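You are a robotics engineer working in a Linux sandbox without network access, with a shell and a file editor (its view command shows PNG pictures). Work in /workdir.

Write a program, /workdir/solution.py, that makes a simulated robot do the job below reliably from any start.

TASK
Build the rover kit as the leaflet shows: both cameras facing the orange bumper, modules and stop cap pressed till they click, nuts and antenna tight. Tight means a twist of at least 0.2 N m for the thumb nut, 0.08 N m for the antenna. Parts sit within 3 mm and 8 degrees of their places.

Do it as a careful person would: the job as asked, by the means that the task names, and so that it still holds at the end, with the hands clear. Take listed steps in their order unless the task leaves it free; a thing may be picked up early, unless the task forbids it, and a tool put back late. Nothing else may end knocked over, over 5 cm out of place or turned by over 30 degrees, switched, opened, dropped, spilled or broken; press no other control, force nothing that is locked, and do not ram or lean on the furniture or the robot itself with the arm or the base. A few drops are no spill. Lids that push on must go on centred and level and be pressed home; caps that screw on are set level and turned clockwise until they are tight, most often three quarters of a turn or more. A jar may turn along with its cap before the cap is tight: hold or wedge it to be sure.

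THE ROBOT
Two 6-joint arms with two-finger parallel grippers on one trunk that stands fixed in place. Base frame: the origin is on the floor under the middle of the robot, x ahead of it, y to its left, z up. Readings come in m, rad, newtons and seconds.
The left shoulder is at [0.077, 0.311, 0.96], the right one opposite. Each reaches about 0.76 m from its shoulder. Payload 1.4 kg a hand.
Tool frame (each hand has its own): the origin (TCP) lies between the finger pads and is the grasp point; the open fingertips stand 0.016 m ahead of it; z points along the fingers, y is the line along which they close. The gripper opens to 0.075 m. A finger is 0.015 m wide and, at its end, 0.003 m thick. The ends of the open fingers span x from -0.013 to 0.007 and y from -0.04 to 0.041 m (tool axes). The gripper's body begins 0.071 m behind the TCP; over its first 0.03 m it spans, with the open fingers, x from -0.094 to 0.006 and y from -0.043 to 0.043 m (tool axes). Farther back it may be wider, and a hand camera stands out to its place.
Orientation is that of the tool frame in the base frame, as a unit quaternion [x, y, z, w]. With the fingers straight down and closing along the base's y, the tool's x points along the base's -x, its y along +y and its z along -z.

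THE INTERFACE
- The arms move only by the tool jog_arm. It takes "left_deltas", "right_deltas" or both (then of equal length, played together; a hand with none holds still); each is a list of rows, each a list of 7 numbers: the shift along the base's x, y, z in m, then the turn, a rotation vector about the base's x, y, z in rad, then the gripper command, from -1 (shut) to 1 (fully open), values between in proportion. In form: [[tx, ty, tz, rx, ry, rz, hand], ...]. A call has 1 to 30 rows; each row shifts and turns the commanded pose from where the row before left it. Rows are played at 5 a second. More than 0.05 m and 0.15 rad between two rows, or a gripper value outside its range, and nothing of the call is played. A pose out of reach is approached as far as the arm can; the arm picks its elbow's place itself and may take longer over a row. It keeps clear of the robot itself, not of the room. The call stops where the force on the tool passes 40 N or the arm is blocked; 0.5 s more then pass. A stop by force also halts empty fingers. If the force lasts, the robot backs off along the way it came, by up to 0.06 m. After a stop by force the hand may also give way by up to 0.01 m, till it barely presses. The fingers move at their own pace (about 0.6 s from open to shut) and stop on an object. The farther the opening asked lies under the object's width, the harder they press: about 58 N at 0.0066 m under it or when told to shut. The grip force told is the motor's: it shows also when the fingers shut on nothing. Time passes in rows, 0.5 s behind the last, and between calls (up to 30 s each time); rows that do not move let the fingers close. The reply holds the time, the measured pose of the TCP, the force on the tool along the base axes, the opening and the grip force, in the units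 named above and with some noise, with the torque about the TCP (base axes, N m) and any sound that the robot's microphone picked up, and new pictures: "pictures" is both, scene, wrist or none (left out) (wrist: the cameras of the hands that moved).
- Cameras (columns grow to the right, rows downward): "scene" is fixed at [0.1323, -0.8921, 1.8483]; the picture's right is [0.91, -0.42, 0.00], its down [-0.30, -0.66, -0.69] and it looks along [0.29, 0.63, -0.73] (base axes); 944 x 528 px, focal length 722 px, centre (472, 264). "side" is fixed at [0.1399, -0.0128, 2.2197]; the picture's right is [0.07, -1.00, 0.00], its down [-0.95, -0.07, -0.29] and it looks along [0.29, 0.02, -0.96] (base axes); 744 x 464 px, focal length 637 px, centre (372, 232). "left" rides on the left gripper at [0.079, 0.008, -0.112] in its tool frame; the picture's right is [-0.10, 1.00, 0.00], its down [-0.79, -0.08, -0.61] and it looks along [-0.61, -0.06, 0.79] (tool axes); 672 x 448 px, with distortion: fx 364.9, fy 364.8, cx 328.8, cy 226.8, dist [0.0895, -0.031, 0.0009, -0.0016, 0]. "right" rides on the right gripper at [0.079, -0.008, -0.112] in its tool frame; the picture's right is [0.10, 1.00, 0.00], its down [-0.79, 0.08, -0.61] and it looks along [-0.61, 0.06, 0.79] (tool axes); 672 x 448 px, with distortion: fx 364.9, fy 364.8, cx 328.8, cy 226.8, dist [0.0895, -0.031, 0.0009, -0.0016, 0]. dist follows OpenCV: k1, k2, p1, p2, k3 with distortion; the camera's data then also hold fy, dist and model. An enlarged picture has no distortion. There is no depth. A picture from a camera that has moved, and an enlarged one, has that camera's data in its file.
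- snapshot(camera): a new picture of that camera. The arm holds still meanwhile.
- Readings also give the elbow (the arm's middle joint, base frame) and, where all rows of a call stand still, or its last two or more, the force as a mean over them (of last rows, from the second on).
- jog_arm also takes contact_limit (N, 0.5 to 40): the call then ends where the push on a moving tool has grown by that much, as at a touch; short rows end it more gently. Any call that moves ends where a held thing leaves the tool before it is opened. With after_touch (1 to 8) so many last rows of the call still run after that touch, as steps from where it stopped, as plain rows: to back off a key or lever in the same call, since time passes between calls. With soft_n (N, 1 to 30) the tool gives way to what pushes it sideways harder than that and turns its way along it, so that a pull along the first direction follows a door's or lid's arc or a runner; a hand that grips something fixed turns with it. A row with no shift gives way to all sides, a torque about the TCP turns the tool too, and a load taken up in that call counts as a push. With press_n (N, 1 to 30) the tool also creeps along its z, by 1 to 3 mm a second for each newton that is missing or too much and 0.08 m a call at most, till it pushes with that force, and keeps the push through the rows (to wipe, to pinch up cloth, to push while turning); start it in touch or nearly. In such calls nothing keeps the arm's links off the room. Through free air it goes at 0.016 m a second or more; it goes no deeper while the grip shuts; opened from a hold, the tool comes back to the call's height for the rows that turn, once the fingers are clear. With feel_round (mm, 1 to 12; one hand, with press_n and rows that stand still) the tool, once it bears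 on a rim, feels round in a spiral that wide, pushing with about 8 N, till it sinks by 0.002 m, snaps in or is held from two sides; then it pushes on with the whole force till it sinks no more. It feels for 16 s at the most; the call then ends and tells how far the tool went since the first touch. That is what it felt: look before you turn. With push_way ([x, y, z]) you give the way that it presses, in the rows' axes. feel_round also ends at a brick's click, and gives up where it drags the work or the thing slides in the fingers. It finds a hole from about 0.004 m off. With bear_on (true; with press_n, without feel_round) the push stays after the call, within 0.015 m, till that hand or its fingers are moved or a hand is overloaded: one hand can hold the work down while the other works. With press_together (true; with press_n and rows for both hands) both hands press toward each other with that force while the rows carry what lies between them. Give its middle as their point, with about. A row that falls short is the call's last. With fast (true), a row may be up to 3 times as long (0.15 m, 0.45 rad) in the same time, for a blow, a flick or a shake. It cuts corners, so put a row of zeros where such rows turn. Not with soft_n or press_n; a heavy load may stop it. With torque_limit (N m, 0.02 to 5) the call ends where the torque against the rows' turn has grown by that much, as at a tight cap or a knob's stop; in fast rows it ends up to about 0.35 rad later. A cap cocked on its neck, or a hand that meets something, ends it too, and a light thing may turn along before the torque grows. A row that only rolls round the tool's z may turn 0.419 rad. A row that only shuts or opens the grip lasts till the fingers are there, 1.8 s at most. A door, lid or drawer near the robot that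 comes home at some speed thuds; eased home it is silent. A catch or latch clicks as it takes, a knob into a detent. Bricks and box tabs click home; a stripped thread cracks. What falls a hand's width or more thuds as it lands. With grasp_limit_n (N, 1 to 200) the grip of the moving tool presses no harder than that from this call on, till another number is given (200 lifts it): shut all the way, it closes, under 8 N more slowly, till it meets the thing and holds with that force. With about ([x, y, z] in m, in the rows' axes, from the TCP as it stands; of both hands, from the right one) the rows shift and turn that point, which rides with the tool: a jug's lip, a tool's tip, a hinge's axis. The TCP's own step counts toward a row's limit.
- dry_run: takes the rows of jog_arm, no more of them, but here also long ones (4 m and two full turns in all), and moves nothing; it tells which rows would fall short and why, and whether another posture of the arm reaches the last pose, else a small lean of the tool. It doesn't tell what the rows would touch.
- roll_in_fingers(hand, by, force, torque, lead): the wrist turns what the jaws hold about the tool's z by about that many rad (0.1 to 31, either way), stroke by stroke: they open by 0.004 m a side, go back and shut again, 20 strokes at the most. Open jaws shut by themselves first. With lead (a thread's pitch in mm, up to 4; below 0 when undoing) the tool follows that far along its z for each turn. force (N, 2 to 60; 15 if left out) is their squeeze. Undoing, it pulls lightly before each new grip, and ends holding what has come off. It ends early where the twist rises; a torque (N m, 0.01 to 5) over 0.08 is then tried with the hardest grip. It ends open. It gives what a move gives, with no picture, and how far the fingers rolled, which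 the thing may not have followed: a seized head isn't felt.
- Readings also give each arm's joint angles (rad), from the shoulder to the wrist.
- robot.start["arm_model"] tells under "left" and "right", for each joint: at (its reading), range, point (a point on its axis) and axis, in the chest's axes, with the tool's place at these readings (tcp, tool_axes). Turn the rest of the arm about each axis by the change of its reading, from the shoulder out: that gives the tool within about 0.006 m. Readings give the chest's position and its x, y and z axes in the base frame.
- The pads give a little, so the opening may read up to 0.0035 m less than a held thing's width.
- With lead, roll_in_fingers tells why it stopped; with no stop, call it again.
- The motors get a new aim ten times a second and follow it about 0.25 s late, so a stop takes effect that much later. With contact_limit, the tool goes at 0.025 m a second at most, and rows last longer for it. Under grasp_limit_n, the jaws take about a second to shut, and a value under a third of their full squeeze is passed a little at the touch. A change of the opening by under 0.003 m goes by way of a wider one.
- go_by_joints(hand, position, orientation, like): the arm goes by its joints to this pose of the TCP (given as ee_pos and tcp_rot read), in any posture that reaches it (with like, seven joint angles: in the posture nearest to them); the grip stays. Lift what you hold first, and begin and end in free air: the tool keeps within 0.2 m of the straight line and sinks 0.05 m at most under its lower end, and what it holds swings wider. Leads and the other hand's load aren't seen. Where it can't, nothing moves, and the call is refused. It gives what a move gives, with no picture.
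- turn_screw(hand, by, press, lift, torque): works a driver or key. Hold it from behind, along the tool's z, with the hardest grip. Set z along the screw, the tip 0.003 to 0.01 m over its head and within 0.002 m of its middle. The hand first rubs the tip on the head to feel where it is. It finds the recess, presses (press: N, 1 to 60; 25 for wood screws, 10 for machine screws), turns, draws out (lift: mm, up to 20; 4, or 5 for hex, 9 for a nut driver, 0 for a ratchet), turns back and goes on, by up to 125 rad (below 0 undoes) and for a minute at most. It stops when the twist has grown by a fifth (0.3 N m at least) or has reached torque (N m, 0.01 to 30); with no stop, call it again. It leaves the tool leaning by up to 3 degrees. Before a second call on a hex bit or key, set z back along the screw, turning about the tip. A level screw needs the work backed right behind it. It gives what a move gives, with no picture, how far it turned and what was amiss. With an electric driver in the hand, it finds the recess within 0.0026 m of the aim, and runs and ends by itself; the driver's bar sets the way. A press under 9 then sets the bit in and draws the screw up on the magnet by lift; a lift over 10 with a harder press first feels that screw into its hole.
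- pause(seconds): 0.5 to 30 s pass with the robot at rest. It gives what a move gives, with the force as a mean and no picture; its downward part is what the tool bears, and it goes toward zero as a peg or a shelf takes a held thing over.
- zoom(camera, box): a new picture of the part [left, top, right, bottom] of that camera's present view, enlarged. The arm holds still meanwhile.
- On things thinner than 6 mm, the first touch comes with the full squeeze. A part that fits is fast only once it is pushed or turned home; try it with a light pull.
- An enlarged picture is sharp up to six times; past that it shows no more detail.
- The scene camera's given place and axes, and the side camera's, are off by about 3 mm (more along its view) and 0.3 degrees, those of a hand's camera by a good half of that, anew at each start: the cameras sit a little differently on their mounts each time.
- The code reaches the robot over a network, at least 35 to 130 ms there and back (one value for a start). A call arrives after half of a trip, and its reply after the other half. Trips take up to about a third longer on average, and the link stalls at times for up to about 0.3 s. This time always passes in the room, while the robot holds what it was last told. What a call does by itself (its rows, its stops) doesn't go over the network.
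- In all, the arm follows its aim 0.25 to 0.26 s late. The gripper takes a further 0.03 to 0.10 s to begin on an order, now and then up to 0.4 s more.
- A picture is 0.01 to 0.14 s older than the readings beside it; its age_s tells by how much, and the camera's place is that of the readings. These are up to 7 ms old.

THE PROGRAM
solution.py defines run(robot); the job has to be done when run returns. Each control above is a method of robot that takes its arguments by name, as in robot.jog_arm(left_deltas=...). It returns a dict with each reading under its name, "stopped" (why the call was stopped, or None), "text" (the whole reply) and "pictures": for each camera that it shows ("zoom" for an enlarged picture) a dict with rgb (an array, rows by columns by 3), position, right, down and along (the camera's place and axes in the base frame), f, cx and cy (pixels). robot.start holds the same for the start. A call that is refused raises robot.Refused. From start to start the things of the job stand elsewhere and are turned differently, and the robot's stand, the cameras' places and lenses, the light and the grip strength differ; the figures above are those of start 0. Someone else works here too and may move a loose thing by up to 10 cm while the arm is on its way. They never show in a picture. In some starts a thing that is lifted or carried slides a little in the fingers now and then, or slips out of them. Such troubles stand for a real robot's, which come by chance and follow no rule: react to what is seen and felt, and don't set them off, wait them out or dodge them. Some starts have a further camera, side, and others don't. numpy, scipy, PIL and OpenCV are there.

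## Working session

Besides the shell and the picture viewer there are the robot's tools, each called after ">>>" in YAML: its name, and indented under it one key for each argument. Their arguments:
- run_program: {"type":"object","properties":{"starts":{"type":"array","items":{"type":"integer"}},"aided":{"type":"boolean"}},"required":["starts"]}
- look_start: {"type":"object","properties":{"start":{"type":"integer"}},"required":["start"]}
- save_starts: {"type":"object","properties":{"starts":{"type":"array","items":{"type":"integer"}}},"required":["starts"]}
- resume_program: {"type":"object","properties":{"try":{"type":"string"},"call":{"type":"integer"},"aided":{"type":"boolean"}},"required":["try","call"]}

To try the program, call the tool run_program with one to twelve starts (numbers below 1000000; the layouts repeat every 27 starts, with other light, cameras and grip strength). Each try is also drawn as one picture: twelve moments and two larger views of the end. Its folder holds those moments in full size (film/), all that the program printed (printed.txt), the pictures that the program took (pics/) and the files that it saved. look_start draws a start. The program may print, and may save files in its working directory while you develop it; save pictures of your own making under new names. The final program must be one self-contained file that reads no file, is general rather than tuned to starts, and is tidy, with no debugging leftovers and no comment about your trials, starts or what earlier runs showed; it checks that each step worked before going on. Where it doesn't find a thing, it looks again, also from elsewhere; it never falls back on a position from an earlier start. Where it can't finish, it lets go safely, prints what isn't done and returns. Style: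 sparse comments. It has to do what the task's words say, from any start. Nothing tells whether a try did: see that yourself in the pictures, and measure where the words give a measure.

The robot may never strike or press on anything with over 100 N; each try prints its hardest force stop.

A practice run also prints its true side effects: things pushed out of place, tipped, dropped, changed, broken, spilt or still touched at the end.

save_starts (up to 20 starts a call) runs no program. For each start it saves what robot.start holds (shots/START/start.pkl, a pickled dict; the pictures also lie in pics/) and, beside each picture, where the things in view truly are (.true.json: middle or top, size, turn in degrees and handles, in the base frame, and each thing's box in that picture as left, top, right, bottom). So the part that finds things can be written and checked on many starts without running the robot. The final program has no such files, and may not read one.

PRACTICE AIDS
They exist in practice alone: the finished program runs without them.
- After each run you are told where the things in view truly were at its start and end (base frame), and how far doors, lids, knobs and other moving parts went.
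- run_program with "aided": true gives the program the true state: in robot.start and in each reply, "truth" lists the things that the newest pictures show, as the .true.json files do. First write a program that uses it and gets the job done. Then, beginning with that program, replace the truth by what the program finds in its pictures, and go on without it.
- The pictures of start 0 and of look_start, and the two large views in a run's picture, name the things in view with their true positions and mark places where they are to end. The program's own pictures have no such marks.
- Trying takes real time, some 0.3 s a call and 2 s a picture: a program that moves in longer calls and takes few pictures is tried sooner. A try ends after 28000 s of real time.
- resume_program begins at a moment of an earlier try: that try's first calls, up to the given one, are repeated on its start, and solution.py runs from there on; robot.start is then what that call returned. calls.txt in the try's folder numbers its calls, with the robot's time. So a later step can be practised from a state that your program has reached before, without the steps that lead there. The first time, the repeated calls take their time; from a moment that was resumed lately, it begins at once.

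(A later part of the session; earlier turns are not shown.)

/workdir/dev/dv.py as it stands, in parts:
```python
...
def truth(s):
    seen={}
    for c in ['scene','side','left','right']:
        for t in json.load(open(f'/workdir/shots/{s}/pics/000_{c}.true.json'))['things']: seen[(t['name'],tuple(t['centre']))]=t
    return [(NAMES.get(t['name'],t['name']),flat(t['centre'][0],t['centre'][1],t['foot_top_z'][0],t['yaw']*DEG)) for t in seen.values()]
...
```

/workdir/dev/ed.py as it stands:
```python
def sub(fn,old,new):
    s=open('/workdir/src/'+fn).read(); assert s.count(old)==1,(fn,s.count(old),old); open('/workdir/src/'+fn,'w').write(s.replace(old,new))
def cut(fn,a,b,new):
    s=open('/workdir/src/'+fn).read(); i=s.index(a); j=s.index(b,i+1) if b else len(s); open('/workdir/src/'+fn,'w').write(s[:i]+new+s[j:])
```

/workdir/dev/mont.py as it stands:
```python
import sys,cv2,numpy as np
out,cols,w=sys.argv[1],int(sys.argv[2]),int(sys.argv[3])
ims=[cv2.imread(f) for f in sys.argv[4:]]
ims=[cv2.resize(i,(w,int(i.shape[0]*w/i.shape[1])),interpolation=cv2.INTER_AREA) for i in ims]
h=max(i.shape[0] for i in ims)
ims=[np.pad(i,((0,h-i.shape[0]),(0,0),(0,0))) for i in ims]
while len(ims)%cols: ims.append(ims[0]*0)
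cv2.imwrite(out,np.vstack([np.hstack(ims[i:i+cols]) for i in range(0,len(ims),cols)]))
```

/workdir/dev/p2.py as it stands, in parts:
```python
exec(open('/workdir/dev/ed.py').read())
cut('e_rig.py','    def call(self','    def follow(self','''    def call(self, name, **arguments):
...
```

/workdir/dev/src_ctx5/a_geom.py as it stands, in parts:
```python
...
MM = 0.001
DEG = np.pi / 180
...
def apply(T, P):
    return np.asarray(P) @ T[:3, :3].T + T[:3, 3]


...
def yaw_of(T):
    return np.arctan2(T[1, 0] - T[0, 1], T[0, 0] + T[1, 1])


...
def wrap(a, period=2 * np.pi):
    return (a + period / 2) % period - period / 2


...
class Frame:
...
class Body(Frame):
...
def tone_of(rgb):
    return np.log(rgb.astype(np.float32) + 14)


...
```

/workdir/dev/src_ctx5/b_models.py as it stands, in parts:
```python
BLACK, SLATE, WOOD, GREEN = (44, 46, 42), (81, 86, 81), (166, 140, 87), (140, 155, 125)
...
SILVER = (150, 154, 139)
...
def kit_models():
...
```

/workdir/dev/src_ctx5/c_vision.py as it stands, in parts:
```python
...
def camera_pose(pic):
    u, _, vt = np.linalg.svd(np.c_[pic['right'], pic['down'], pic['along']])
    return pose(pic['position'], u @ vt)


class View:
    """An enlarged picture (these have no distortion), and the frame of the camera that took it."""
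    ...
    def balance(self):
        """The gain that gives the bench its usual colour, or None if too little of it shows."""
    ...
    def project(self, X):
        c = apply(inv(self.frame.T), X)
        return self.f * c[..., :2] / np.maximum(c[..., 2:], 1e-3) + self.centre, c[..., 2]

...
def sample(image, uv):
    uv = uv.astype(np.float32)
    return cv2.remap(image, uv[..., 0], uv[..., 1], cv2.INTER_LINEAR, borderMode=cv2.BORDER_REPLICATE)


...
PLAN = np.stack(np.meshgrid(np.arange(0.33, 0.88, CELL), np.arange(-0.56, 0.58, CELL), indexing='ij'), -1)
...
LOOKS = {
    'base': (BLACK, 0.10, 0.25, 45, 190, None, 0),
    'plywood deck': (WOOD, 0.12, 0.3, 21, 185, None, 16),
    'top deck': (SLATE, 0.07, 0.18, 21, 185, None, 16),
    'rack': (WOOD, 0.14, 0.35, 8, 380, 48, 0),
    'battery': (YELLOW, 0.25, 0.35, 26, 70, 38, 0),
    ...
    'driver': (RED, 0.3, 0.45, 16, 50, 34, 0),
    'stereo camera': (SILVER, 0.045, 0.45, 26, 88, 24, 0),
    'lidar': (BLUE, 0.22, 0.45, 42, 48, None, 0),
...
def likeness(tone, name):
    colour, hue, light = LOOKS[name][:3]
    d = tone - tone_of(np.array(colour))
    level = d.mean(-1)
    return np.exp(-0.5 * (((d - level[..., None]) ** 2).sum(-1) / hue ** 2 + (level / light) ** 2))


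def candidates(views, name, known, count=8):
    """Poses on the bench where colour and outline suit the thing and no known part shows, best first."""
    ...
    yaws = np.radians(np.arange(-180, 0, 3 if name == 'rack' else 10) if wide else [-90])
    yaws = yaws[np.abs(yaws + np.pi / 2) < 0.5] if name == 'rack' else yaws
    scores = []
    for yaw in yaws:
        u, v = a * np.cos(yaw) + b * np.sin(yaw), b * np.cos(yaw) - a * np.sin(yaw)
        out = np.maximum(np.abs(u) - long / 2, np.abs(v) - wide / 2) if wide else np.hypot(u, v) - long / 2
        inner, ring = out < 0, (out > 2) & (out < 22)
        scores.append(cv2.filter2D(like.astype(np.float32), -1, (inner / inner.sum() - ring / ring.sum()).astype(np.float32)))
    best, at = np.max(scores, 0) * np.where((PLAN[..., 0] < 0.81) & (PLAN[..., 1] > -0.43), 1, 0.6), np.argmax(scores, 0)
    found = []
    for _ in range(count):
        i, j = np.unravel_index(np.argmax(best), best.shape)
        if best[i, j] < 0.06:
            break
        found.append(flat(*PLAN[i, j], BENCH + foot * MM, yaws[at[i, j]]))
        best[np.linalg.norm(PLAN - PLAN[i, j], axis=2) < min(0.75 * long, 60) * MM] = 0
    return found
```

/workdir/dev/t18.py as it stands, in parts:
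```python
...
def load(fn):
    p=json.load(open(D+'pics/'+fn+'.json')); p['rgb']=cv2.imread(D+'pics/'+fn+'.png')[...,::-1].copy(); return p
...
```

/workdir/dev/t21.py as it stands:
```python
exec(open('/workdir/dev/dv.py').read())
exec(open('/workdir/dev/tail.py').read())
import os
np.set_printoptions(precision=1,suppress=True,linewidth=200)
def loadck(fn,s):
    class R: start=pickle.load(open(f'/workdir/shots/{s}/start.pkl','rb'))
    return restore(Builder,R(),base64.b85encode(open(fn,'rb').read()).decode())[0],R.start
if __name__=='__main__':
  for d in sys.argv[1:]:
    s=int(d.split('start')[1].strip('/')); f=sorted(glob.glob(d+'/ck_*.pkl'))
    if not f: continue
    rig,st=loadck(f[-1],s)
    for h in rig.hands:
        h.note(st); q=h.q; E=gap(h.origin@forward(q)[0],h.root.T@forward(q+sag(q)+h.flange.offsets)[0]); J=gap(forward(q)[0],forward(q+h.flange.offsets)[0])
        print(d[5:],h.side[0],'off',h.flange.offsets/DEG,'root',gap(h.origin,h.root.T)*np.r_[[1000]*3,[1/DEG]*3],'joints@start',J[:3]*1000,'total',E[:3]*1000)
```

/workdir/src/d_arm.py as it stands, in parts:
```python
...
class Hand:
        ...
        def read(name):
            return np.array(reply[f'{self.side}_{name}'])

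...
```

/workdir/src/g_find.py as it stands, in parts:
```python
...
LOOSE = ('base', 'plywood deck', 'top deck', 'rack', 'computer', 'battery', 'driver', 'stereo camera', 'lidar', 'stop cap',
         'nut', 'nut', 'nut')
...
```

View /tmp/m.png

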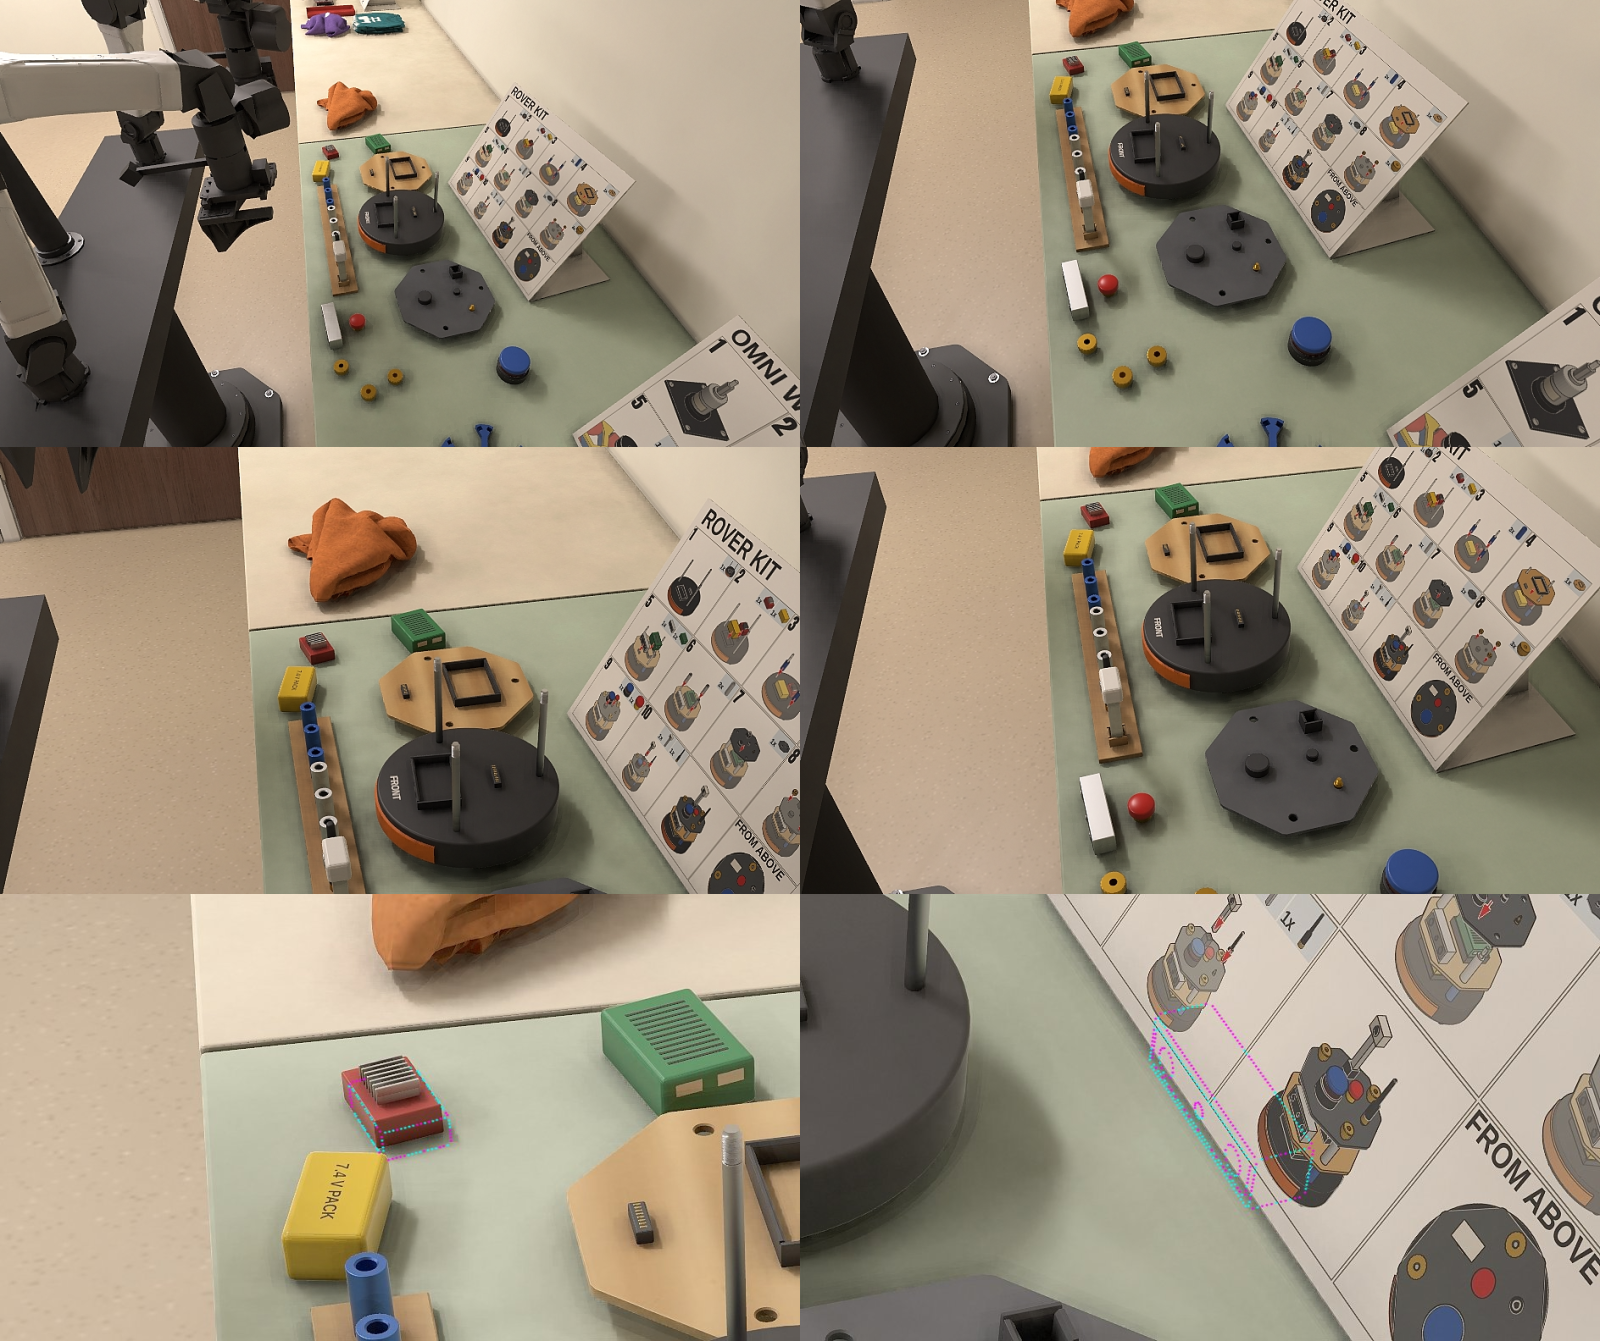

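```bash
cd /workdir; ls shots | sort -n | tr '\n' ' '
```

```text
0 1 2 3 4 5 6 7 8 9 10 11 12 13 14 15 16 
```

>>> save_starts:
  starts: [27,28,29,30,31,32,33,34,35,36,37,38,39,40,41,42,43,54,55,56]

```text
shots/27: start.pkl, pics/000_scene.true.json, pics/000_right.true.json, pics/000_left.true.json, pics/000_side.true.json
shots/28: start.pkl, pics/000_scene.true.json, pics/000_right.true.json, pics/000_left.true.json, pics/000_side.true.json
shots/29: start.pkl, pics/000_scene.true.json, pics/000_right.true.json, pics/000_left.true.json, pics/000_side.true.json
shots/30: start.pkl, pics/000_scene.true.json, pics/000_right.true.json, pics/000_left.true.json, pics/000_side.true.json
shots/31: start.pkl, pics/000_scene.true.json, pics/000_right.true.json, pics/000_left.true.json, pics/000_side.true.json
shots/32: start.pkl, pics/000_scene.true.json, pics/000_right.true.json, pics/000_left.true.json, pics/000_side.true.json
shots/33: start.pkl, pics/000_scene.true.json, pics/000_right.true.json, pics/000_left.true.json, pics/000_side.true.json
shots/34: start.pkl, pics/000_scene.true.json, pics/000_right.true.json, pics/000_left.true.json, pics/000_side.true.json
shots/35: start.pkl, pics/000_scene.true.json, pics/000_right.true.json, pics/000_left.true.json, pics/000_side.true.json
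shots/36: start.pkl, pics/000_scene.true.json, pics/000_right.true.json, pics/000_left.true.json, pics/000_side.true.json
shots/37: start.pkl, pics/000_scene.true.json, pics/000_right.true.json, pics/000_left.true.json, pics/000_side.true.json
shots/38: start.pkl, pics/000_scene.true.json, pics/000_right.true.json, pics/000_left.true.json, pics/000_side.true.json
shots/39: start.pkl, pics/000_scene.true.json, pics/000_right.true.json, pics/000_left.true.json, pics/000_side.true.json
shots/40: start.pkl, pics/000_scene.true.json, pics/000_right.true.json, pics/000_left.true.json, pics/000_side.true.json
shots/41: start.pkl, pics/000_scene.true.json, pics/000_right.true.json, pics/000_left.true.json, pics/000_side.true.json
shots/42: start.pkl, pics/000_scene.true.json, pics/000_right.true.json, pics/000_left.true.json, pics/000_side.true.json
shots/43: start.pkl, pics/000_scene.true.json, pics/000_right.true.json, pics/000_left.true.json, pics/000_side.true.json
shots/54: start.pkl, pics/000_scene.true.json, pics/000_right.true.json, pics/000_left.true.json, pics/000_side.true.json
shots/55: start.pkl, pics/000_scene.true.json, pics/000_right.true.json, pics/000_left.true.json, pics/000_side.true.json
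shots/56: start.pkl, pics/000_scene.true.json, pics/000_right.true.json, pics/000_left.true.json, pics/000_side.true.json
```

```bash
cd /workdir; cat > dev/t32.py <<'EOF'
exec(open('/workdir/dev/dv.py').read())
import os
M=kit_models()
def test(s,verbose=False):
    st=pickle.load(open(f'/workdir/shots/{s}/start.pkl','rb')); pic=st['pictures']['scene']; fr=Frame(camera_pose(pic))
    g=View(pic,fr).balance(); v=View(pic,fr,g)
    T=[(n,t) for n,t in truth(s) if n in M]; out=[]; known=[]
    for name in LOOSE[:8]:
        ts=[t for n,t in T if n==name]
        if not ts: continue
        t=ts[0]
        c=candidates([v],name,known)
        d=[np.linalg.norm((k[:2,3]-t[:2,3])) for k in c]
        r=next((i for i,x in enumerate(d) if x<0.025),None)
        uv=v.project(apply(t,np.array([[0.018 if name in('driver','stereo camera') else 0,0,LOOKS[name][3]*MM-LOOKS[name][6]*MM]])))[0]
        rgb=sample(v.image,uv[None])[0,0]
        out.append('%s:%s'%(name[:5],'--' if r is None else '%d(%d,%d)'%(r,d[r]*1000,abs(wrap(yaw_of(c[r])-yaw_of(t),np.pi))/DEG))+(' %s'%rgb.round().astype(int) if name in('stereo camera',) else ''))
        known.append(Body(name,M[name],t))
        if name=='top deck': known+=[Body(n,M[n],t) for n,t in T if 'spacer' in n or n=='mast']
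    return s,np.round(g,2),' '.join(out)
if __name__=='__main__':
    for s in sorted(map(int,os.listdir('/workdir/shots'))): print(*test(s))
EOF
OMP_NUM_THREADS=1 python3 dev/t32.py
```

```text
0 [0.94 1.01 0.98] base:0(10,2) plywo:0(8,3) top d:0(8,1) compu:0(4,2) batte:0(7,4) drive:0(11,32) stere:-- [20 19 15]
1 [0.86 0.89 0.84] base:0(3,4) plywo:0(5,0) top d:0(4,3) compu:0(9,3) batte:0(7,1) drive:0(6,2) stere:0(4,6) [126 129 113]
2 [1.05 1.14 1.14] base:0(7,11) plywo:0(5,1) top d:0(6,0) compu:0(3,5) batte:0(3,6) drive:0(5,2) stere:0(2,4) [132 134 119]
3 [1.   1.1  1.08] base:0(10,3) plywo:0(9,1) top d:0(5,3) compu:0(1,5) batte:0(7,3) drive:1(18,14) stere:0(5,4) [188 195 181]
4 [0.96 1.   0.88] base:0(3,0) plywo:0(3,0) top d:0(3,4) compu:0(1,3) batte:0(5,2) drive:1(8,3) stere:1(8,1) [134 135 117]
5 [0.75 0.78 0.73] base:0(16,5) plywo:0(12,3) top d:0(16,5) compu:0(6,2) batte:0(5,7) drive:0(7,1) stere:0(14,1) [134 139 121]
6 [0.92 1.01 0.95] base:0(11,3) plywo:0(5,0) top d:0(6,3) compu:0(5,2) batte:0(2,4) drive:0(5,3) stere:2(6,0) [128 129 111]
7 [0.86 0.94 0.98] base:0(5,2) plywo:0(0,4) top d:0(4,10) compu:0(4,1) batte:0(4,4) drive:2(7,3) stere:-- [139 136 112]
8 [0.9  0.94 0.88] base:0(2,6) plywo:0(5,0) top d:0(4,0) compu:0(9,2) batte:0(7,2) drive:0(8,0) stere:0(4,3) [119 121 104]
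9 [0.87 0.91 0.84] base:0(11,7) plywo:0(7,6) top d:0(12,3) compu:0(5,5) batte:0(5,2) drive:0(8,3) stere:-- [60 61 52]
10 [0.94 1.04 1.  ] base:0(4,6) plywo:0(3,6) top d:0(3,9) compu:0(5,6) batte:0(6,0) drive:0(3,3) stere:-- [22 21 19]
11 [0.98 1.04 1.02] base:0(3,3) plywo:0(5,5) top d:0(3,3) compu:0(10,3) batte:0(12,4) drive:-- stere:0(3,3) [133 137 119]
12 [0.84 0.88 0.81] base:0(4,2) plywo:0(0,0) top d:0(0,0) compu:0(2,0) batte:0(2,1) drive:2(2,2) stere:0(2,6) [145 148 130]
13 [1.02 1.04 0.99] base:0(3,3) plywo:0(6,1) top d:0(3,0) compu:0(10,4) batte:0(6,12) drive:1(14,5) stere:0(6,5) [145 150 136]
14 [0.88 0.94 0.88] base:0(1,2) plywo:0(7,5) top d:0(2,2) compu:0(12,2) batte:0(15,2) drive:0(22,56) stere:-- [37 37 31]
15 [0.75 0.8  0.76] base:0(2,0) plywo:0(6,5) top d:0(4,5) compu:0(8,3) batte:0(8,4) drive:2(8,2) stere:0(6,12) [129 132 114]
16 [0.93 0.98 0.92] base:0(3,1) plywo:0(2,12) top d:0(1,2) compu:0(7,2) batte:0(12,3) drive:-- stere:0(2,0) [176 185 172]
27 [1.06 1.16 1.13] base:0(5,2) plywo:0(9,3) top d:0(7,1) compu:0(16,2) batte:0(9,4) drive:0(20,42) stere:0(22,3) [160 166 151]
28 [0.78 0.85 0.78] base:0(2,4) plywo:0(0,0) top d:0(3,3) compu:0(4,3) batte:0(3,1) drive:0(1,2) stere:0(2,6) [134 138 122]
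29 [0.84 0.94 0.95] base:0(2,11) plywo:0(2,1) top d:0(2,0) compu:0(3,5) batte:0(4,6) drive:0(17,51) stere:0(3,5) [133 136 118]
30 [0.85 0.91 0.86] base:-- plywo:0(3,1) top d:0(5,3) compu:0(5,4) batte:0(8,3) drive:3(6,4) stere:0(11,4) [215 226 211]
31 [1.24 1.16 1.03] base:0(12,0) plywo:0(8,0) top d:0(12,4) compu:0(10,3) batte:0(7,2) drive:0(9,3) stere:-- [54 56 50]
32 [0.87 0.92 0.86] base:0(5,5) plywo:0(4,3) top d:0(6,5) compu:0(6,2) batte:0(4,7) drive:1(13,79) stere:0(2,1) [131 134 117]
33 [0.82 0.85 0.79] base:0(12,3) plywo:0(5,0) top d:0(6,3) compu:0(5,2) batte:0(2,4) drive:2(4,3) stere:0(7,0) [136 139 121]
34 [0.96 0.97 0.92] base:0(7,2) plywo:0(10,4) top d:0(9,10) compu:0(13,1) batte:0(15,4) drive:0(20,33) stere:0(8,5) [134 137 121]
35 [0.98 1.03 0.96] base:0(3,6) plywo:0(3,0) top d:0(3,0) compu:0(6,2) batte:0(6,2) drive:0(4,0) stere:0(4,3) [127 130 114]
36 [1.14 1.13 1.05] base:0(2,7) plywo:0(2,6) top d:0(1,3) compu:0(4,4) batte:0(7,2) drive:0(12,6) stere:2(7,12) [125 125 109]
37 [0.98 1.05 1.07] base:0(3,6) plywo:0(5,6) top d:0(7,9) compu:0(6,3) batte:0(7,0) drive:2(8,3) stere:0(8,2) [134 135 118]
38 [1.   1.08 1.05] base:0(3,3) plywo:0(4,5) top d:0(3,3) compu:0(8,6) batte:0(8,4) drive:0(10,3) stere:2(5,3) [126 127 110]
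39 [1.03 1.09 1.  ] base:0(11,2) plywo:0(7,0) top d:0(9,0) compu:0(3,0) batte:0(3,1) drive:0(2,2) stere:0(8,6) [125 124 109]
40 [0.83 0.92 0.9 ] base:0(7,3) plywo:0(6,1) top d:0(4,0) compu:0(5,4) batte:0(6,12) drive:1(16,5) stere:0(5,5) [132 135 118]
41 [0.94 0.93 0.85] base:0(2,2) plywo:0(5,5) top d:0(4,2) compu:0(7,2) batte:0(9,2) drive:-- stere:0(5,4) [145 150 135]
42 [0.85 0.86 0.75] base:0(10,0) plywo:0(7,5) top d:0(9,5) compu:0(9,3) batte:0(15,15) drive:-- stere:0(7,2) [123 126 109]
43 [1.07 1.13 1.04] base:0(2,1) plywo:0(5,12) top d:0(7,2) compu:0(6,2) batte:0(7,3) drive:2(6,2) stere:0(8,0) [140 142 124]
54 [0.97 1.03 0.98] base:0(14,2) plywo:0(11,3) top d:0(14,1) compu:0(7,2) batte:0(10,4) drive:0(10,2) stere:0(10,3) [134 141 127]
55 [1.1  1.13 1.05] base:0(6,4) plywo:0(2,0) top d:0(7,3) compu:0(6,3) batte:0(0,1) drive:1(1,2) stere:7(3,3) [117 117 100]
56 [0.79 0.85 0.76] base:0(5,11) plywo:0(9,1) top d:0(8,0) compu:0(12,5) batte:0(9,6) drive:2(7,2) stere:0(7,4) [125 128 112]
```

```bash
cd /workdir; cat > /tmp/a.py <<'EOF'
exec(open('/workdir/dev/t21.py').read().split("if __name__")[0])
rig,st=loadck('/workdir/runs/019_start3/ck_0079.pkl',3)
print(rig.cameras['scene'].gain)
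def load(n):
    p=json.load(open(f'/workdir/runs/019_start3/pics/{n:03d}_zoom.json')); p['rgb']=cv2.imread(f'/workdir/runs/019_start3/pics/{n:03d}_zoom.png')[...,::-1].copy(); return p
print({k:v for k,v in load(4).items() if k!='rgb'})
np.set_printoptions(precision=3)
t=[t for n,t in truth(3) if n=='stereo camera'][0]
for n in (4,5,6):
    p=load(n); v=View(p,rig.cameras['scene'].frame,rig.cameras['scene'].gain)
    uv=v.project(apply(t,np.array([[0.018,0,0.026],[0,0,0.026],[-0.018,0,0.026]])))[0]
    rgb=sample(v.image,uv[None])[0]; print(n,View(p,rig.cameras['scene'].frame).balance(),uv,rgb,likeness(tone_of(rgb),'stereo camera'))
EOF
OMP_NUM_THREADS=1 python3 /tmp/a.py; python3 dev/mont.py /tmp/m.png 2 800 shots/30/pics/000_scene.png shots/11/pics/000_scene.png shots/41/pics/000_scene.png shots/42/pics/000_scene.png
```

```text
[1.  1.1 1. ]
{'position': [0.4692, -0.7321, 1.4591], 'right': [0.9804, -0.1969, 0.0], 'down': [-0.1289, -0.6421, -0.7557], 'along': [0.1488, 0.7409, -0.6549], 'f': 693.3, 'cx': 428.6, 'cy': 186.4, 'age_s': 0.094}
4 [0.959 1.056 1.018] [[324.339 346.296]
 [321.697 334.51 ]
 [319.135 323.082]] [[226.429 238.587 225.086]
 [227.808 240.492 226.517]
 [230.325 243.502 229.277]] [0.395 0.389 0.374]
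5 [0.969 1.068 1.038] [[377.379 680.702]
 [373.033 661.31 ]
 [368.818 642.508]] [[145.663 120.108  79.19 ]
 [145.964 119.736  78.664]
 [135.352 123.672  89.377]] [0. 0. 0.]
6 [0.963 1.06  1.026] [[350.8   437.967]
 [347.289 422.303]
 [343.885 407.115]] [[225.21  235.987 223.044]
 [226.793 238.79  225.516]
 [228.029 241.238 227.388]] [0.419 0.391 0.371]
```

View /tmp/m.png

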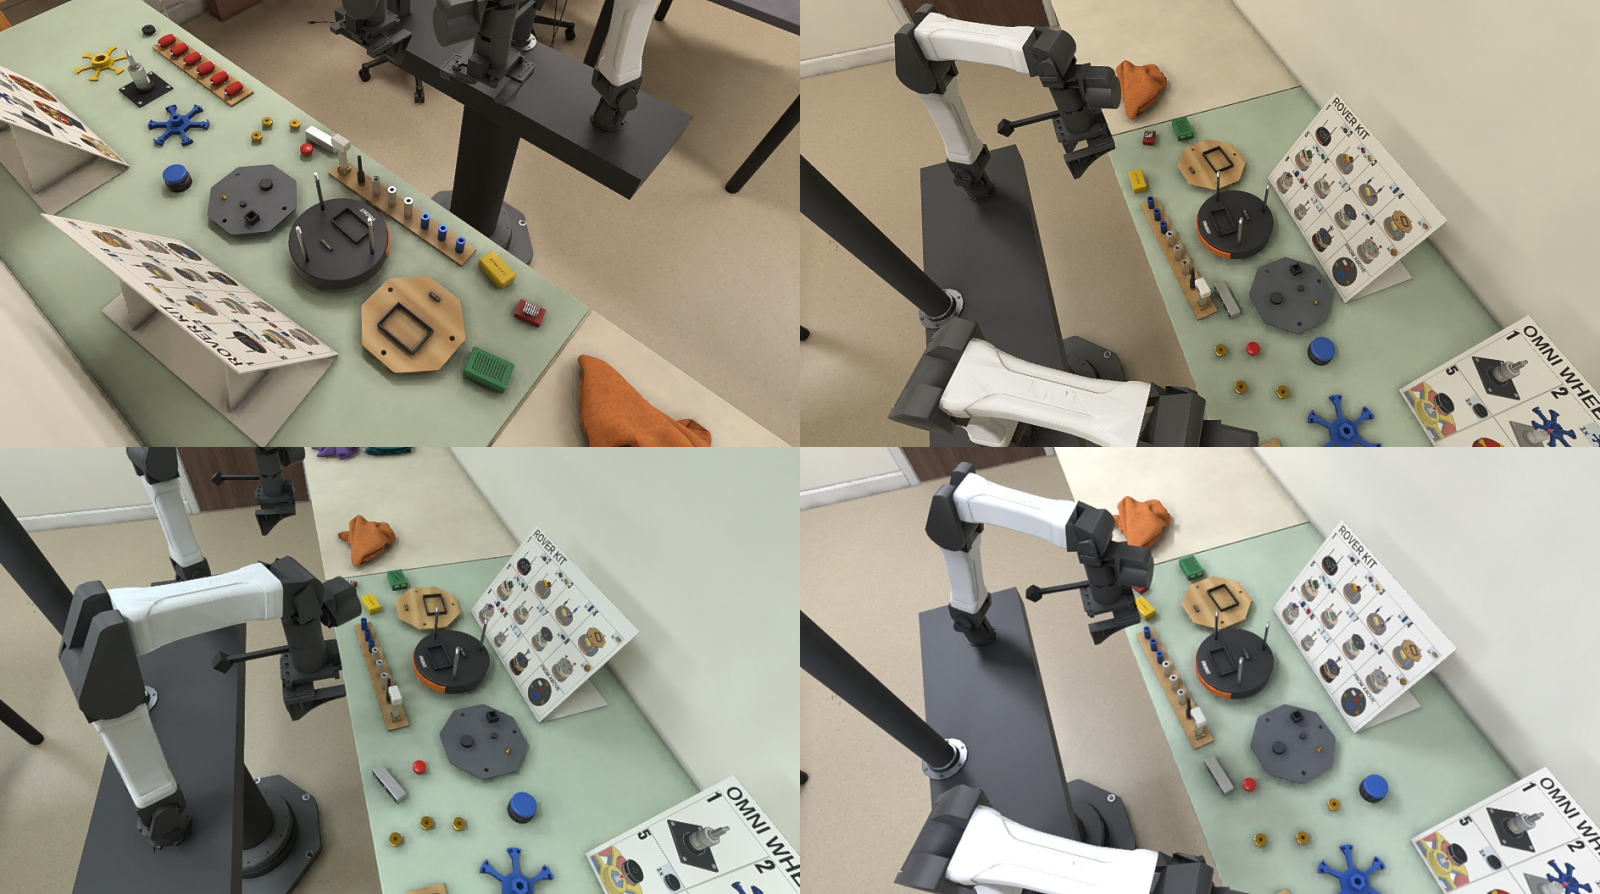

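```bash
cd /workdir; cat > dev/p3.py <<'EOF'
exec(open('/workdir/dev/ed.py').read())
sub('c_vision.py',"'stereo camera': (SILVER, 0.045, 0.45,","'stereo camera': (SILVER, 0.045, 0.9,")
sub('c_vision.py',"'base': (BLACK, 0.10, 0.25,","'base': (BLACK, 0.10, 0.36,")
sub('c_vision.py',"(PLAN[..., 1] > -0.43), 1, 0.6)","(PLAN[..., 1] > -0.43), 1, 0.3)")
EOF
python3 dev/p3.py; OMP_NUM_THREADS=1 python3 dev/t32.py | cut -c1-170 | awk '{print $1, $0}' | sed 's/\[[0-9. ]*\]//' | cut -d' ' -f2-
```

```text
0  base:0(11,2) plywo:0(8,3) top d:0(8,1) compu:0(4,2) batte:0(7,4) drive:0(11,32) stere:-- [20 19 15]
1  base:0(3,4) plywo:0(5,0) top d:0(4,3) compu:0(9,3) batte:0(7,1) drive:0(6,2) stere:0(4,6) [126 129 113]
2  base:0(7,11) plywo:0(5,1) top d:0(6,0) compu:0(3,5) batte:0(3,6) drive:0(5,2) stere:0(2,4) [132 134 119]
3  base:0(9,3) plywo:0(9,1) top d:0(5,3) compu:0(1,5) batte:0(7,3) drive:1(18,14) stere:0(3,4) [188 195 181]
4  base:0(2,0) plywo:0(3,0) top d:0(3,4) compu:0(1,3) batte:0(5,2) drive:0(8,3) stere:1(8,1) [134 135 117]
5  base:0(16,5) plywo:0(12,3) top d:0(16,5) compu:0(6,2) batte:0(5,7) drive:0(7,1) stere:0(12,1) [134 139 121]
6  base:0(8,3) plywo:0(5,0) top d:0(6,3) compu:0(5,2) batte:0(2,4) drive:0(5,3) stere:2(6,0) [128 129 111]
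7  base:0(5,2) plywo:0(0,4) top d:0(4,10) compu:0(4,1) batte:0(4,4) drive:1(7,3) stere:0(23,15) [139 136 112]
8  base:0(2,6) plywo:0(5,0) top d:0(4,0) compu:0(9,2) batte:0(7,2) drive:0(8,0) stere:1(4,3) [119 121 104]
9  base:0(11,7) plywo:0(7,6) top d:0(12,3) compu:0(5,5) batte:0(5,2) drive:0(8,3) stere:3(8,2) [60 61 52]
10  base:0(4,6) plywo:0(3,6) top d:0(3,9) compu:0(5,6) batte:0(6,0) drive:0(3,3) stere:-- [22 21 19]
11  base:0(1,3) plywo:0(5,5) top d:0(3,3) compu:0(10,3) batte:0(12,4) drive:-- stere:0(3,3) [133 137 119]
12  base:0(4,2) plywo:0(0,0) top d:0(0,0) compu:0(2,0) batte:0(2,1) drive:1(2,2) stere:0(2,6) [145 148 130]
13  base:0(3,3) plywo:0(6,1) top d:0(3,0) compu:0(10,4) batte:0(6,12) drive:1(14,5) stere:0(6,5) [145 150 136]
14  base:0(1,2) plywo:0(7,5) top d:0(2,2) compu:0(12,2) batte:0(15,2) drive:0(22,56) stere:-- [37 37 31]
15  base:0(2,0) plywo:0(6,5) top d:0(4,5) compu:0(8,3) batte:0(8,4) drive:1(8,2) stere:0(6,12) [129 132 114]
16  base:0(3,1) plywo:0(2,12) top d:0(1,2) compu:0(7,2) batte:0(12,3) drive:-- stere:0(2,0) [176 185 172]
27  base:0(5,2) plywo:0(9,3) top d:0(7,1) compu:0(16,2) batte:0(9,4) drive:0(20,42) stere:0(22,3) [160 166 151]
28  base:0(2,4) plywo:0(0,0) top d:0(3,3) compu:0(4,3) batte:0(3,1) drive:0(1,2) stere:0(2,3) [134 138 122]
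29  base:0(2,11) plywo:0(2,1) top d:0(2,0) compu:0(3,5) batte:0(4,6) drive:0(17,51) stere:0(2,4) [133 136 118]
30  base:0(6,3) plywo:0(3,1) top d:0(5,3) compu:0(5,4) batte:0(8,3) drive:1(6,4) stere:0(9,4) [215 226 211]
31  base:0(10,0) plywo:0(8,0) top d:0(12,4) compu:0(10,3) batte:0(7,2) drive:0(9,3) stere:-- [54 56 50]
32  base:0(7,5) plywo:0(4,3) top d:0(6,5) compu:0(6,2) batte:0(4,7) drive:1(13,79) stere:0(4,1) [131 134 117]
33  base:0(10,3) plywo:0(5,0) top d:0(6,3) compu:0(5,2) batte:0(2,4) drive:1(4,3) stere:0(7,0) [136 139 121]
34  base:0(5,2) plywo:0(10,4) top d:0(9,10) compu:0(13,1) batte:0(15,4) drive:0(20,33) stere:0(8,5) [134 137 121]
35  base:0(3,6) plywo:0(3,0) top d:0(3,0) compu:0(6,2) batte:0(6,2) drive:0(4,0) stere:0(4,3) [127 130 114]
36  base:0(2,7) plywo:0(2,6) top d:0(1,3) compu:0(4,4) batte:0(7,2) drive:0(12,6) stere:5(7,12) [125 125 109]
37  base:0(3,6) plywo:0(5,6) top d:0(7,9) compu:0(6,3) batte:0(7,0) drive:1(8,3) stere:0(8,2) [134 135 118]
38  base:0(1,3) plywo:0(4,5) top d:0(3,3) compu:0(8,6) batte:0(8,4) drive:0(10,3) stere:2(5,3) [126 127 110]
39  base:0(11,2) plywo:0(7,0) top d:0(9,0) compu:0(3,0) batte:0(3,1) drive:0(2,2) stere:0(5,3) [125 124 109]
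40  base:0(8,3) plywo:0(6,1) top d:0(4,0) compu:0(5,4) batte:0(6,12) drive:1(16,5) stere:1(3,5) [132 135 118]
41  base:0(4,2) plywo:0(5,5) top d:0(4,2) compu:0(7,2) batte:0(9,2) drive:-- stere:0(5,4) [145 150 135]
42  base:0(9,0) plywo:0(7,5) top d:0(9,5) compu:0(9,3) batte:0(15,15) drive:-- stere:0(9,2) [123 126 109]
43  base:0(4,1) plywo:0(5,12) top d:0(7,2) compu:0(6,2) batte:0(7,3) drive:1(6,2) stere:0(8,0) [140 142 124]
54  base:0(14,2) plywo:0(11,3) top d:0(14,1) compu:0(7,2) batte:0(10,4) drive:0(10,2) stere:0(10,3) [134 141 127]
55  base:0(8,4) plywo:0(2,0) top d:0(7,3) compu:0(6,3) batte:0(0,1) drive:0(1,2) stere:-- [117 117 100]
56  base:0(5,11) plywo:0(9,1) top d:0(8,0) compu:0(12,5) batte:0(9,6) drive:0(7,2) stere:0(7,5) [125 128 112]
```

```bash
cd /workdir; for d in runs/019_start{1,3,4,10,12} runs/018_start{0,2,8}; do echo $d $(grep -c ' track ' $d/printed.txt); awk '/SCREW/{exit} / track /&&/ x[23] /' $d/printed.txt | cut -c1-200 | head -12; done
```

```text
runs/019_start1 98
55/89   track v[54, 55] x2 base 0.77/525 drive 0.68/125 | moved -3.1 -4.3 -2.5 0.0 -0.1 0.2 | off -0.7 -2.5 26.7 -0.0 -0.1 0.2
58/93   track v[57, 58] x3 base 0.73/541 drive 0.68/139 | moved 1.5 1.2 -0.3 -0.1 -0.1 -0.0 | off 1.9 1.3 12.3 -0.1 -0.3 0.2
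65/101   track v[64, 65] x3 base 0.74/546 drive 0.81/137 | moved 1.6 2.0 -0.5 0.0 -0.2 0.1 | off 1.8 1.6 6.2 -0.1 -0.3 0.0
76/129   track v[76] x3 batte 0.24/119 | moved 0.0 0.0 0.0 0.0 0.0 0.0
89/146   track v[88, 89] x2 base 0.70/852 batte 0.76/175 | moved -1.7 -1.3 0.6 -0.1 -1.4 -0.9 | off -1.5 2.5 26.8 0.3 -1.2 -0.5
116/182   track v[115, 116] x3 base 0.78/65 short 0.80/84 | moved -1.7 2.3 -1.4 0.8 0.6 -0.1 | off -1.8 1.4 114.6 0.8 0.2 -0.3
143/222   track v[142, 143] x3 base 0.78/153 short 0.80/95 | moved -1.3 0.5 1.6 -0.3 -0.1 -0.1 | off -1.3 -0.3 132.1 -0.1 0.1 0.2
210/330   track v[209, 210] x3 base 0.74/398 stere 0.74/265 | moved 0.0 -1.7 -0.8 -0.2 0.0 -0.3 | off -0.0 -1.6 11.0 -0.1 -0.1 -0.6
runs/019_start3 31
232/352   track v[231, 232] x3 base 0.65/408 plywo 0.27/561 short 0.13/25 short 0.07/24 batte 0.19/16 stere 0.25/45 | moved 0.0 0.0 0.0 0.0 0.0 0.0 | off 4.6 -0.3 54.6 0.3 -3.5 -0.6
234/359   track v[234] x3 base 0.76/25 plywo 0.21/318 | moved 0.0 0.0 0.0 0.0 0.0 0.0 | off 4.6 -0.3 54.6 0.3 -3.5 -0.6
runs/019_start4 37
43/64   track v[43] x3 base 0.65/536 | moved -0.8 -0.7 -0.0 -0.0 -0.0 0.0
94/140   track v[94] x3 base 0.45/102 batte 0.22/123 | moved 0.0 0.0 0.0 0.0 0.0 0.0
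226/348   track v[225, 226] x2 base 0.70/349 stere 0.77/319 | moved 1.2 1.8 5.3 0.4 -0.6 0.1 | off 0.1 0.3 1.2 0.0 -0.3 0.2
runs/019_start10 56
133/235   track v[132, 133] x3 base 0.72/284 short 0.51/112 | moved 1.3 -0.4 0.5 0.2 0.1 -0.0 | off -1.2 0.6 110.6 1.7 2.1 -0.0
136/240   track v[135, 136] x3 base 0.47/196 top d 0.07/159 short 0.56/112 compu 0.46/57 lidar 0.12/93 | moved -1.7 0.5 -0.9 0.3 0.3 -0.0 | off 3.9 -4.6 134.3 -1.2 -2.3 -0.0
157/274   track v[156, 157] x2 base 0.68/255 short 0.78/101 | moved -0.8 2.6 0.2 0.8 -0.2 0.1 | off -1.9 0.4 129.7 0.7 -0.2 -0.3
198/346   track v[198] x3 stere 0.51/222 | moved 12.5 5.7 -0.0 -0.0 -0.0 32.1
206/364   track v[206] x3 stere 0.45/222 | moved 11.0 5.3 -0.0 -0.0 -0.0 33.0
214/383   track v[214] x3 stere 0.53/226 | moved 10.6 5.8 -0.0 -0.0 -0.0 35.0
222/403   track v[222] x3 stere 0.62/224 | moved 8.2 3.7 -0.0 -0.0 -0.0 34.2
230/421   track v[230] x3 stere 0.59/228 | moved 13.9 -4.2 -0.0 -0.0 0.0 34.0
238/440   track v[238] x3 stere 0.62/224 | moved 7.7 4.7 -0.0 -0.0 -0.0 32.8
246/457   track v[246] x3 stere 0.61/226 | moved 7.0 4.1 -0.0 -0.0 -0.0 34.0
254/475   track v[254] x3 stere 0.44/217 | moved 0.0 0.0 0.0 0.0 0.0 0.0
256/483   track v[256] x3 base 0.42/84 stere 0.19/131 | moved 0.0 0.0 0.0 0.0 0.0 0.0
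runs/019_start12 125
265/458   track v[264, 265] x3 base 0.80/208 compu 0.70/206 | moved 2.6 2.2 0.4 1.4 0.4 -0.4 | off 2.3 2.9 35.7 1.4 0.1 -0.8
runs/018_start0 10
90/109   track v[89, 90] x3 lidar 0.66/310 | moved 0.4 0.3 1.4 -0.3 -0.3 -0.0 | off -0.2 -0.1 0.3 -0.3 0.0 -0.5
93/126   track v[93] x3 base 0.22/450 top d 0.22/109 rack 0.06/109 long  0.16/72 anten 0.25/104 mast 0.18/85 drive 0.04/22 lidar 0.06/58 | moved 0.0 0.0 0.0 0.0 0.0 0.0
runs/018_start2 13
54/70   track v[53, 54] x3 base 0.67/18 stop  0.67/162 | moved 3.4 0.8 2.6 -0.5 -0.4 0.1 | off 0.4 -0.2 1.0 -0.6 -0.0 0.0
64/88   track v[64] x3 stop  0.55/79 | moved -1.9 0.4 -0.7 0.5 0.5 0.4 | off -0.0 0.0 0.3 -0.1 0.5 0.0
66/94   track v[66] x3 lidar 0.68/174 | moved 0.3 -0.7 0.0 -0.0 0.0 -0.0
82/114   track v[81, 82] x3 base 0.60/31 top d 0.36/257 lidar 0.67/265 stop  0.21/76 | moved 0.1 0.6 0.5 -0.1 0.1 0.1 | off 0.3 -0.2 11.9 -0.2 1.0 0.7
85/120   track v[84, 85] x3 base 0.72/27 top d 0.36/263 lidar 0.68/268 stop  0.24/77 | moved -0.2 1.8 0.9 0.2 -0.2 0.2 | off 1.5 0.1 11.8 -0.1 0.7 0.6
88/127   track v[87, 88] x3 base 0.65/28 top d 0.34/289 lidar 0.59/267 stop  0.18/65 | moved -0.7 0.8 0.3 -0.1 0.4 0.1 | off -6.9 -1.8 2.4 -0.6 2.7 0.0
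94/135   track v[93, 94] x3 base 0.19/34 top d 0.47/270 lidar 0.66/307 | moved -0.1 0.5 1.4 -0.3 -1.4 0.1 | off -1.6 2.5 1.3 -0.4 -0.4 -0.4
97/151   track v[97] x3 base 0.59/509 top d 0.13/152 rack 0.03/68 long  0.28/66 anten 0.30/96 mast 0.07/100 lidar 0.08/64 stop  0.09/13 | moved 0.0 0.0 0.0 0.0 0.0 0.0
runs/018_start8 10
60/80   track v[60] x3 lidar 0.65/172 | moved -0.2 -0.1 0.0 -0.0 -0.0 0.0
75/97   track v[74, 75] x3 base 0.82/47 top d 0.46/267 lidar 0.59/255 | moved -0.3 -0.2 -0.8 -0.1 0.0 -0.1 | off -2.0 -0.1 17.7 0.2 1.3 -0.1
84/110   track v[83, 84] x3 base 0.83/46 lidar 0.61/308 | moved 0.6 0.6 1.7 0.2 -1.3 0.0 | off -0.3 -0.0 0.1 -0.0 0.4 -0.2
87/126   track v[87] x3 base 0.33/549 top d 0.10/110 rack 0.07/68 long  0.25/58 anten 0.33/79 mast 0.16/116 lidar 0.02/51 stop  0.04/16 | moved 0.0 0.0 0.0 0.0 0.0 0.0
```

```bash
cd /workdir; grep -A6 '^76/129' runs/019_start1/printed.txt | cut -c1-200; grep 'PART batt' runs/019_start1/printed.txt;  grep -A6 '^94/140' runs/019_start4/printed.txt | cut -c1-200; grep 'PART batt' runs/019_start4/printed.txt; grep -h 'is not where\|missed\|slipped' runs/01[2-9]*/printed.txt | sort | uniq -c; grep -c 'is not where' runs/01[2-9]*/printed.txt; sed -n '/^190\/328/,/^216/p' runs/019_start10/printed.txt | cut -c1-200
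```

```text
76/129   track v[76] x3 batte 0.24/119 | moved 0.0 0.0 0.0 0.0 0.0 0.0
the battery is not where it was
76/129 > FIND
78/129   confirm battery scene True at 517 387 740 yaw -87 | v78:0.77/116
78/129 PLAN battery 1.00 left tilt 44 head 3 0.1s
80/134   track v[80] x1 batte 0.78/120 | moved 0.1 0.7 -0.0 0.0 0.0 -0.8
81/136     l move n 2 err -1.7 -1.3 -1.6 0.0 0.3 0.1 w 75.0
82/136     l move n 1 err -0.2 -1.1 0.0 -0.3 -0.1 -0.1 w 75.0
83/137     l move n 3 err 2.8 0.5 1.8 0.0 -0.3 0.1 w 75.0
26/37 PART battery 497.2 319.7 740.0 -88.7
94/140   track v[94] x3 base 0.45/102 batte 0.22/123 | moved 0.0 0.0 0.0 0.0 0.0 0.0
the battery is not where it was
94/140 > FIND
96/140   confirm battery scene True at 524 372 740 yaw -103 | v96:0.82/122
96/140 PLAN battery 1.00 left tilt 44 head -13 0.1s
98/146   track v[98] x1 batte 0.75/120 | moved 0.4 0.4 0.0 -0.0 -0.0 0.2
99/148     l move n 2 err -0.5 0.1 -0.4 -0.0 -0.1 0.1 w 74.9
100/149     l move n 3 err -0.8 0.1 -0.0 -0.1 -0.0 0.1 w 74.9
101/150     l grip w 69.3 53.2
38/49 PART battery 472.2 291.2 740.0 -102.5
      3     raise Lost(f'the {part.name} is not where it was')
      3 <run_path>.Lost: the antenna is not where it was
      3 the antenna is not where it was
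      2 the battery is not where it was
      1 the nut is not where it was
      1 the nut slipped out
      1 the plywood deck is not where it was
      6 the stereo camera is not where it was
runs/012_start0/printed.txt:0
runs/012_start3/printed.txt:0
runs/012_start7/printed.txt:0
runs/013_start0/printed.txt:0
runs/014_start0/printed.txt:0
runs/014_start3/printed.txt:0
runs/014_start7/printed.txt:0
runs/015_start7/printed.txt:0
runs/016_start7/printed.txt:0
runs/017_start1/printed.txt:0
runs/017_start10/printed.txt:0
runs/017_start12/printed.txt:0
runs/017_start2/printed.txt:0
runs/018_start0/printed.txt:3
runs/018_start2/printed.txt:3
runs/018_start5/printed.txt:0
runs/018_start8/printed.txt:3
runs/019_start1/printed.txt:1
runs/019_start10/printed.txt:2
runs/019_start12/printed.txt:1
runs/019_start3/printed.txt:1
runs/019_start4/printed.txt:1
runs/019_start5/printed.txt:4
190/328   track v[189, 190] x1 base 0.76/300 plywo 0.79/703 rack 0.29/24 | moved 0.6 0.4 0.9 0.0 -0.3 0.2 | off -0.6 0.7 -0.1 0.0 -0.0 0.2
190/328 ==== checkpoint 8 stereo camera
190/328 PLAN stereo camera 0.10 0.9s
190/328 > DRAG
192/337   track v[192] x1 base 0.81/23 rack 0.32/55 stere 0.77/234 | moved -0.3 0.3 0.0 0.0 0.0 -0.1
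193/340     r move n 3 err -1.9 -0.3 -1.5 -0.1 0.2 -0.1 w 26.0
194/341     r move n 3 err -1.7 0.3 -0.7 -0.0 0.6 0.3 push [ 0  0 -4] F [-3.9, -1.0, 4.1] w 26.0
195/343     r move n 9 err -4.7 0.6 -1.1 0.7 1.2 0.4 push [-2.5  0.2 -4. ] F [0.0, -0.5, 2.1] w 26.0
196/344     r move n 2 err 1.5 0.1 1.5 -0.1 -0.1 -0.1 push [0 0 0] F [-1.1, 0.1, 0.0] w 26.0
197/346     r move n 6 err 2.6 0.7 3.2 0.1 -0.3 0.0 w 26.0
198/346   track v[198] x3 stere 0.51/222 | moved 12.5 5.7 -0.0 -0.0 -0.0 32.1
198/346 PLAN stereo camera 0.10 0.7s
198/346 > DRAG
200/355   track v[200] x1 base 0.77/22 rack 0.45/68 stere 0.76/234 | moved 2.5 -6.4 0.0 -0.0 0.0 1.2
201/357     r move n 3 err -1.3 -0.1 -1.7 -0.2 0.4 -0.2 w 26.0
202/359     r move n 3 err -1.7 0.2 -0.8 0.2 0.4 0.2 push [ 0  0 -4] F [-1.4, 0.1, 6.1] w 26.0
203/361     r move n 9 err -5.4 1.5 -1.1 0.6 1.0 0.4 push [-2.5  0.4 -4. ] F [-0.7, -1.1, 4.6] w 26.0
204/362     r move n 2 err 2.4 0.1 1.3 -0.2 -0.5 -0.1 push [0 0 0] F [-1.0, -0.6, -0.2] w 26.0
205/364     r move n 6 err 1.6 0.2 2.1 0.0 -0.6 -0.0 w 26.0
206/364   track v[206] x3 stere 0.45/222 | moved 11.0 5.3 -0.0 -0.0 -0.0 33.0
206/364 PLAN stereo camera 0.10 0.8s
206/364 > DRAG
208/374   track v[208] x1 base 0.82/24 rack 0.37/70 stere 0.75/232 | moved 2.1 -6.8 0.0 -0.0 0.0 1.8
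209/376     r move n 4 err -0.2 -0.9 -0.1 0.1 -0.0 -0.1 w 26.0
210/377     r move n 3 err -2.0 -1.1 -1.0 -0.3 0.6 0.1 push [ 0  0 -4] F [-0.4, -0.9, 7.1] w 26.0
211/380     r move n 10 err -7.8 1.3 -1.3 0.2 1.6 0.7 push [-2.5  0.4 -4. ] F [0.5, -0.1, 4.3] w 26.0
212/381     r move n 2 err 2.2 0.0 1.4 -0.1 -0.2 -0.2 push [0 0 0] F [1.7, 1.7, -0.9] w 26.0
213/383     r move n 6 err 1.3 -0.2 1.3 -0.2 -0.1 -0.1 w 26.0
214/383   track v[214] x3 stere 0.53/226 | moved 10.6 5.8 -0.0 -0.0 -0.0 35.0
the stereo camera is out of reach
214/383 PLAN stereo camera 0.10 0.7s
214/383 > DRAG
216/394   track v[216] x1 base 0.82/17 rack 0.40/74 stere 0.76/232 | moved 3.1 -7.9 0.0 -0.0 0.0 0.6
```

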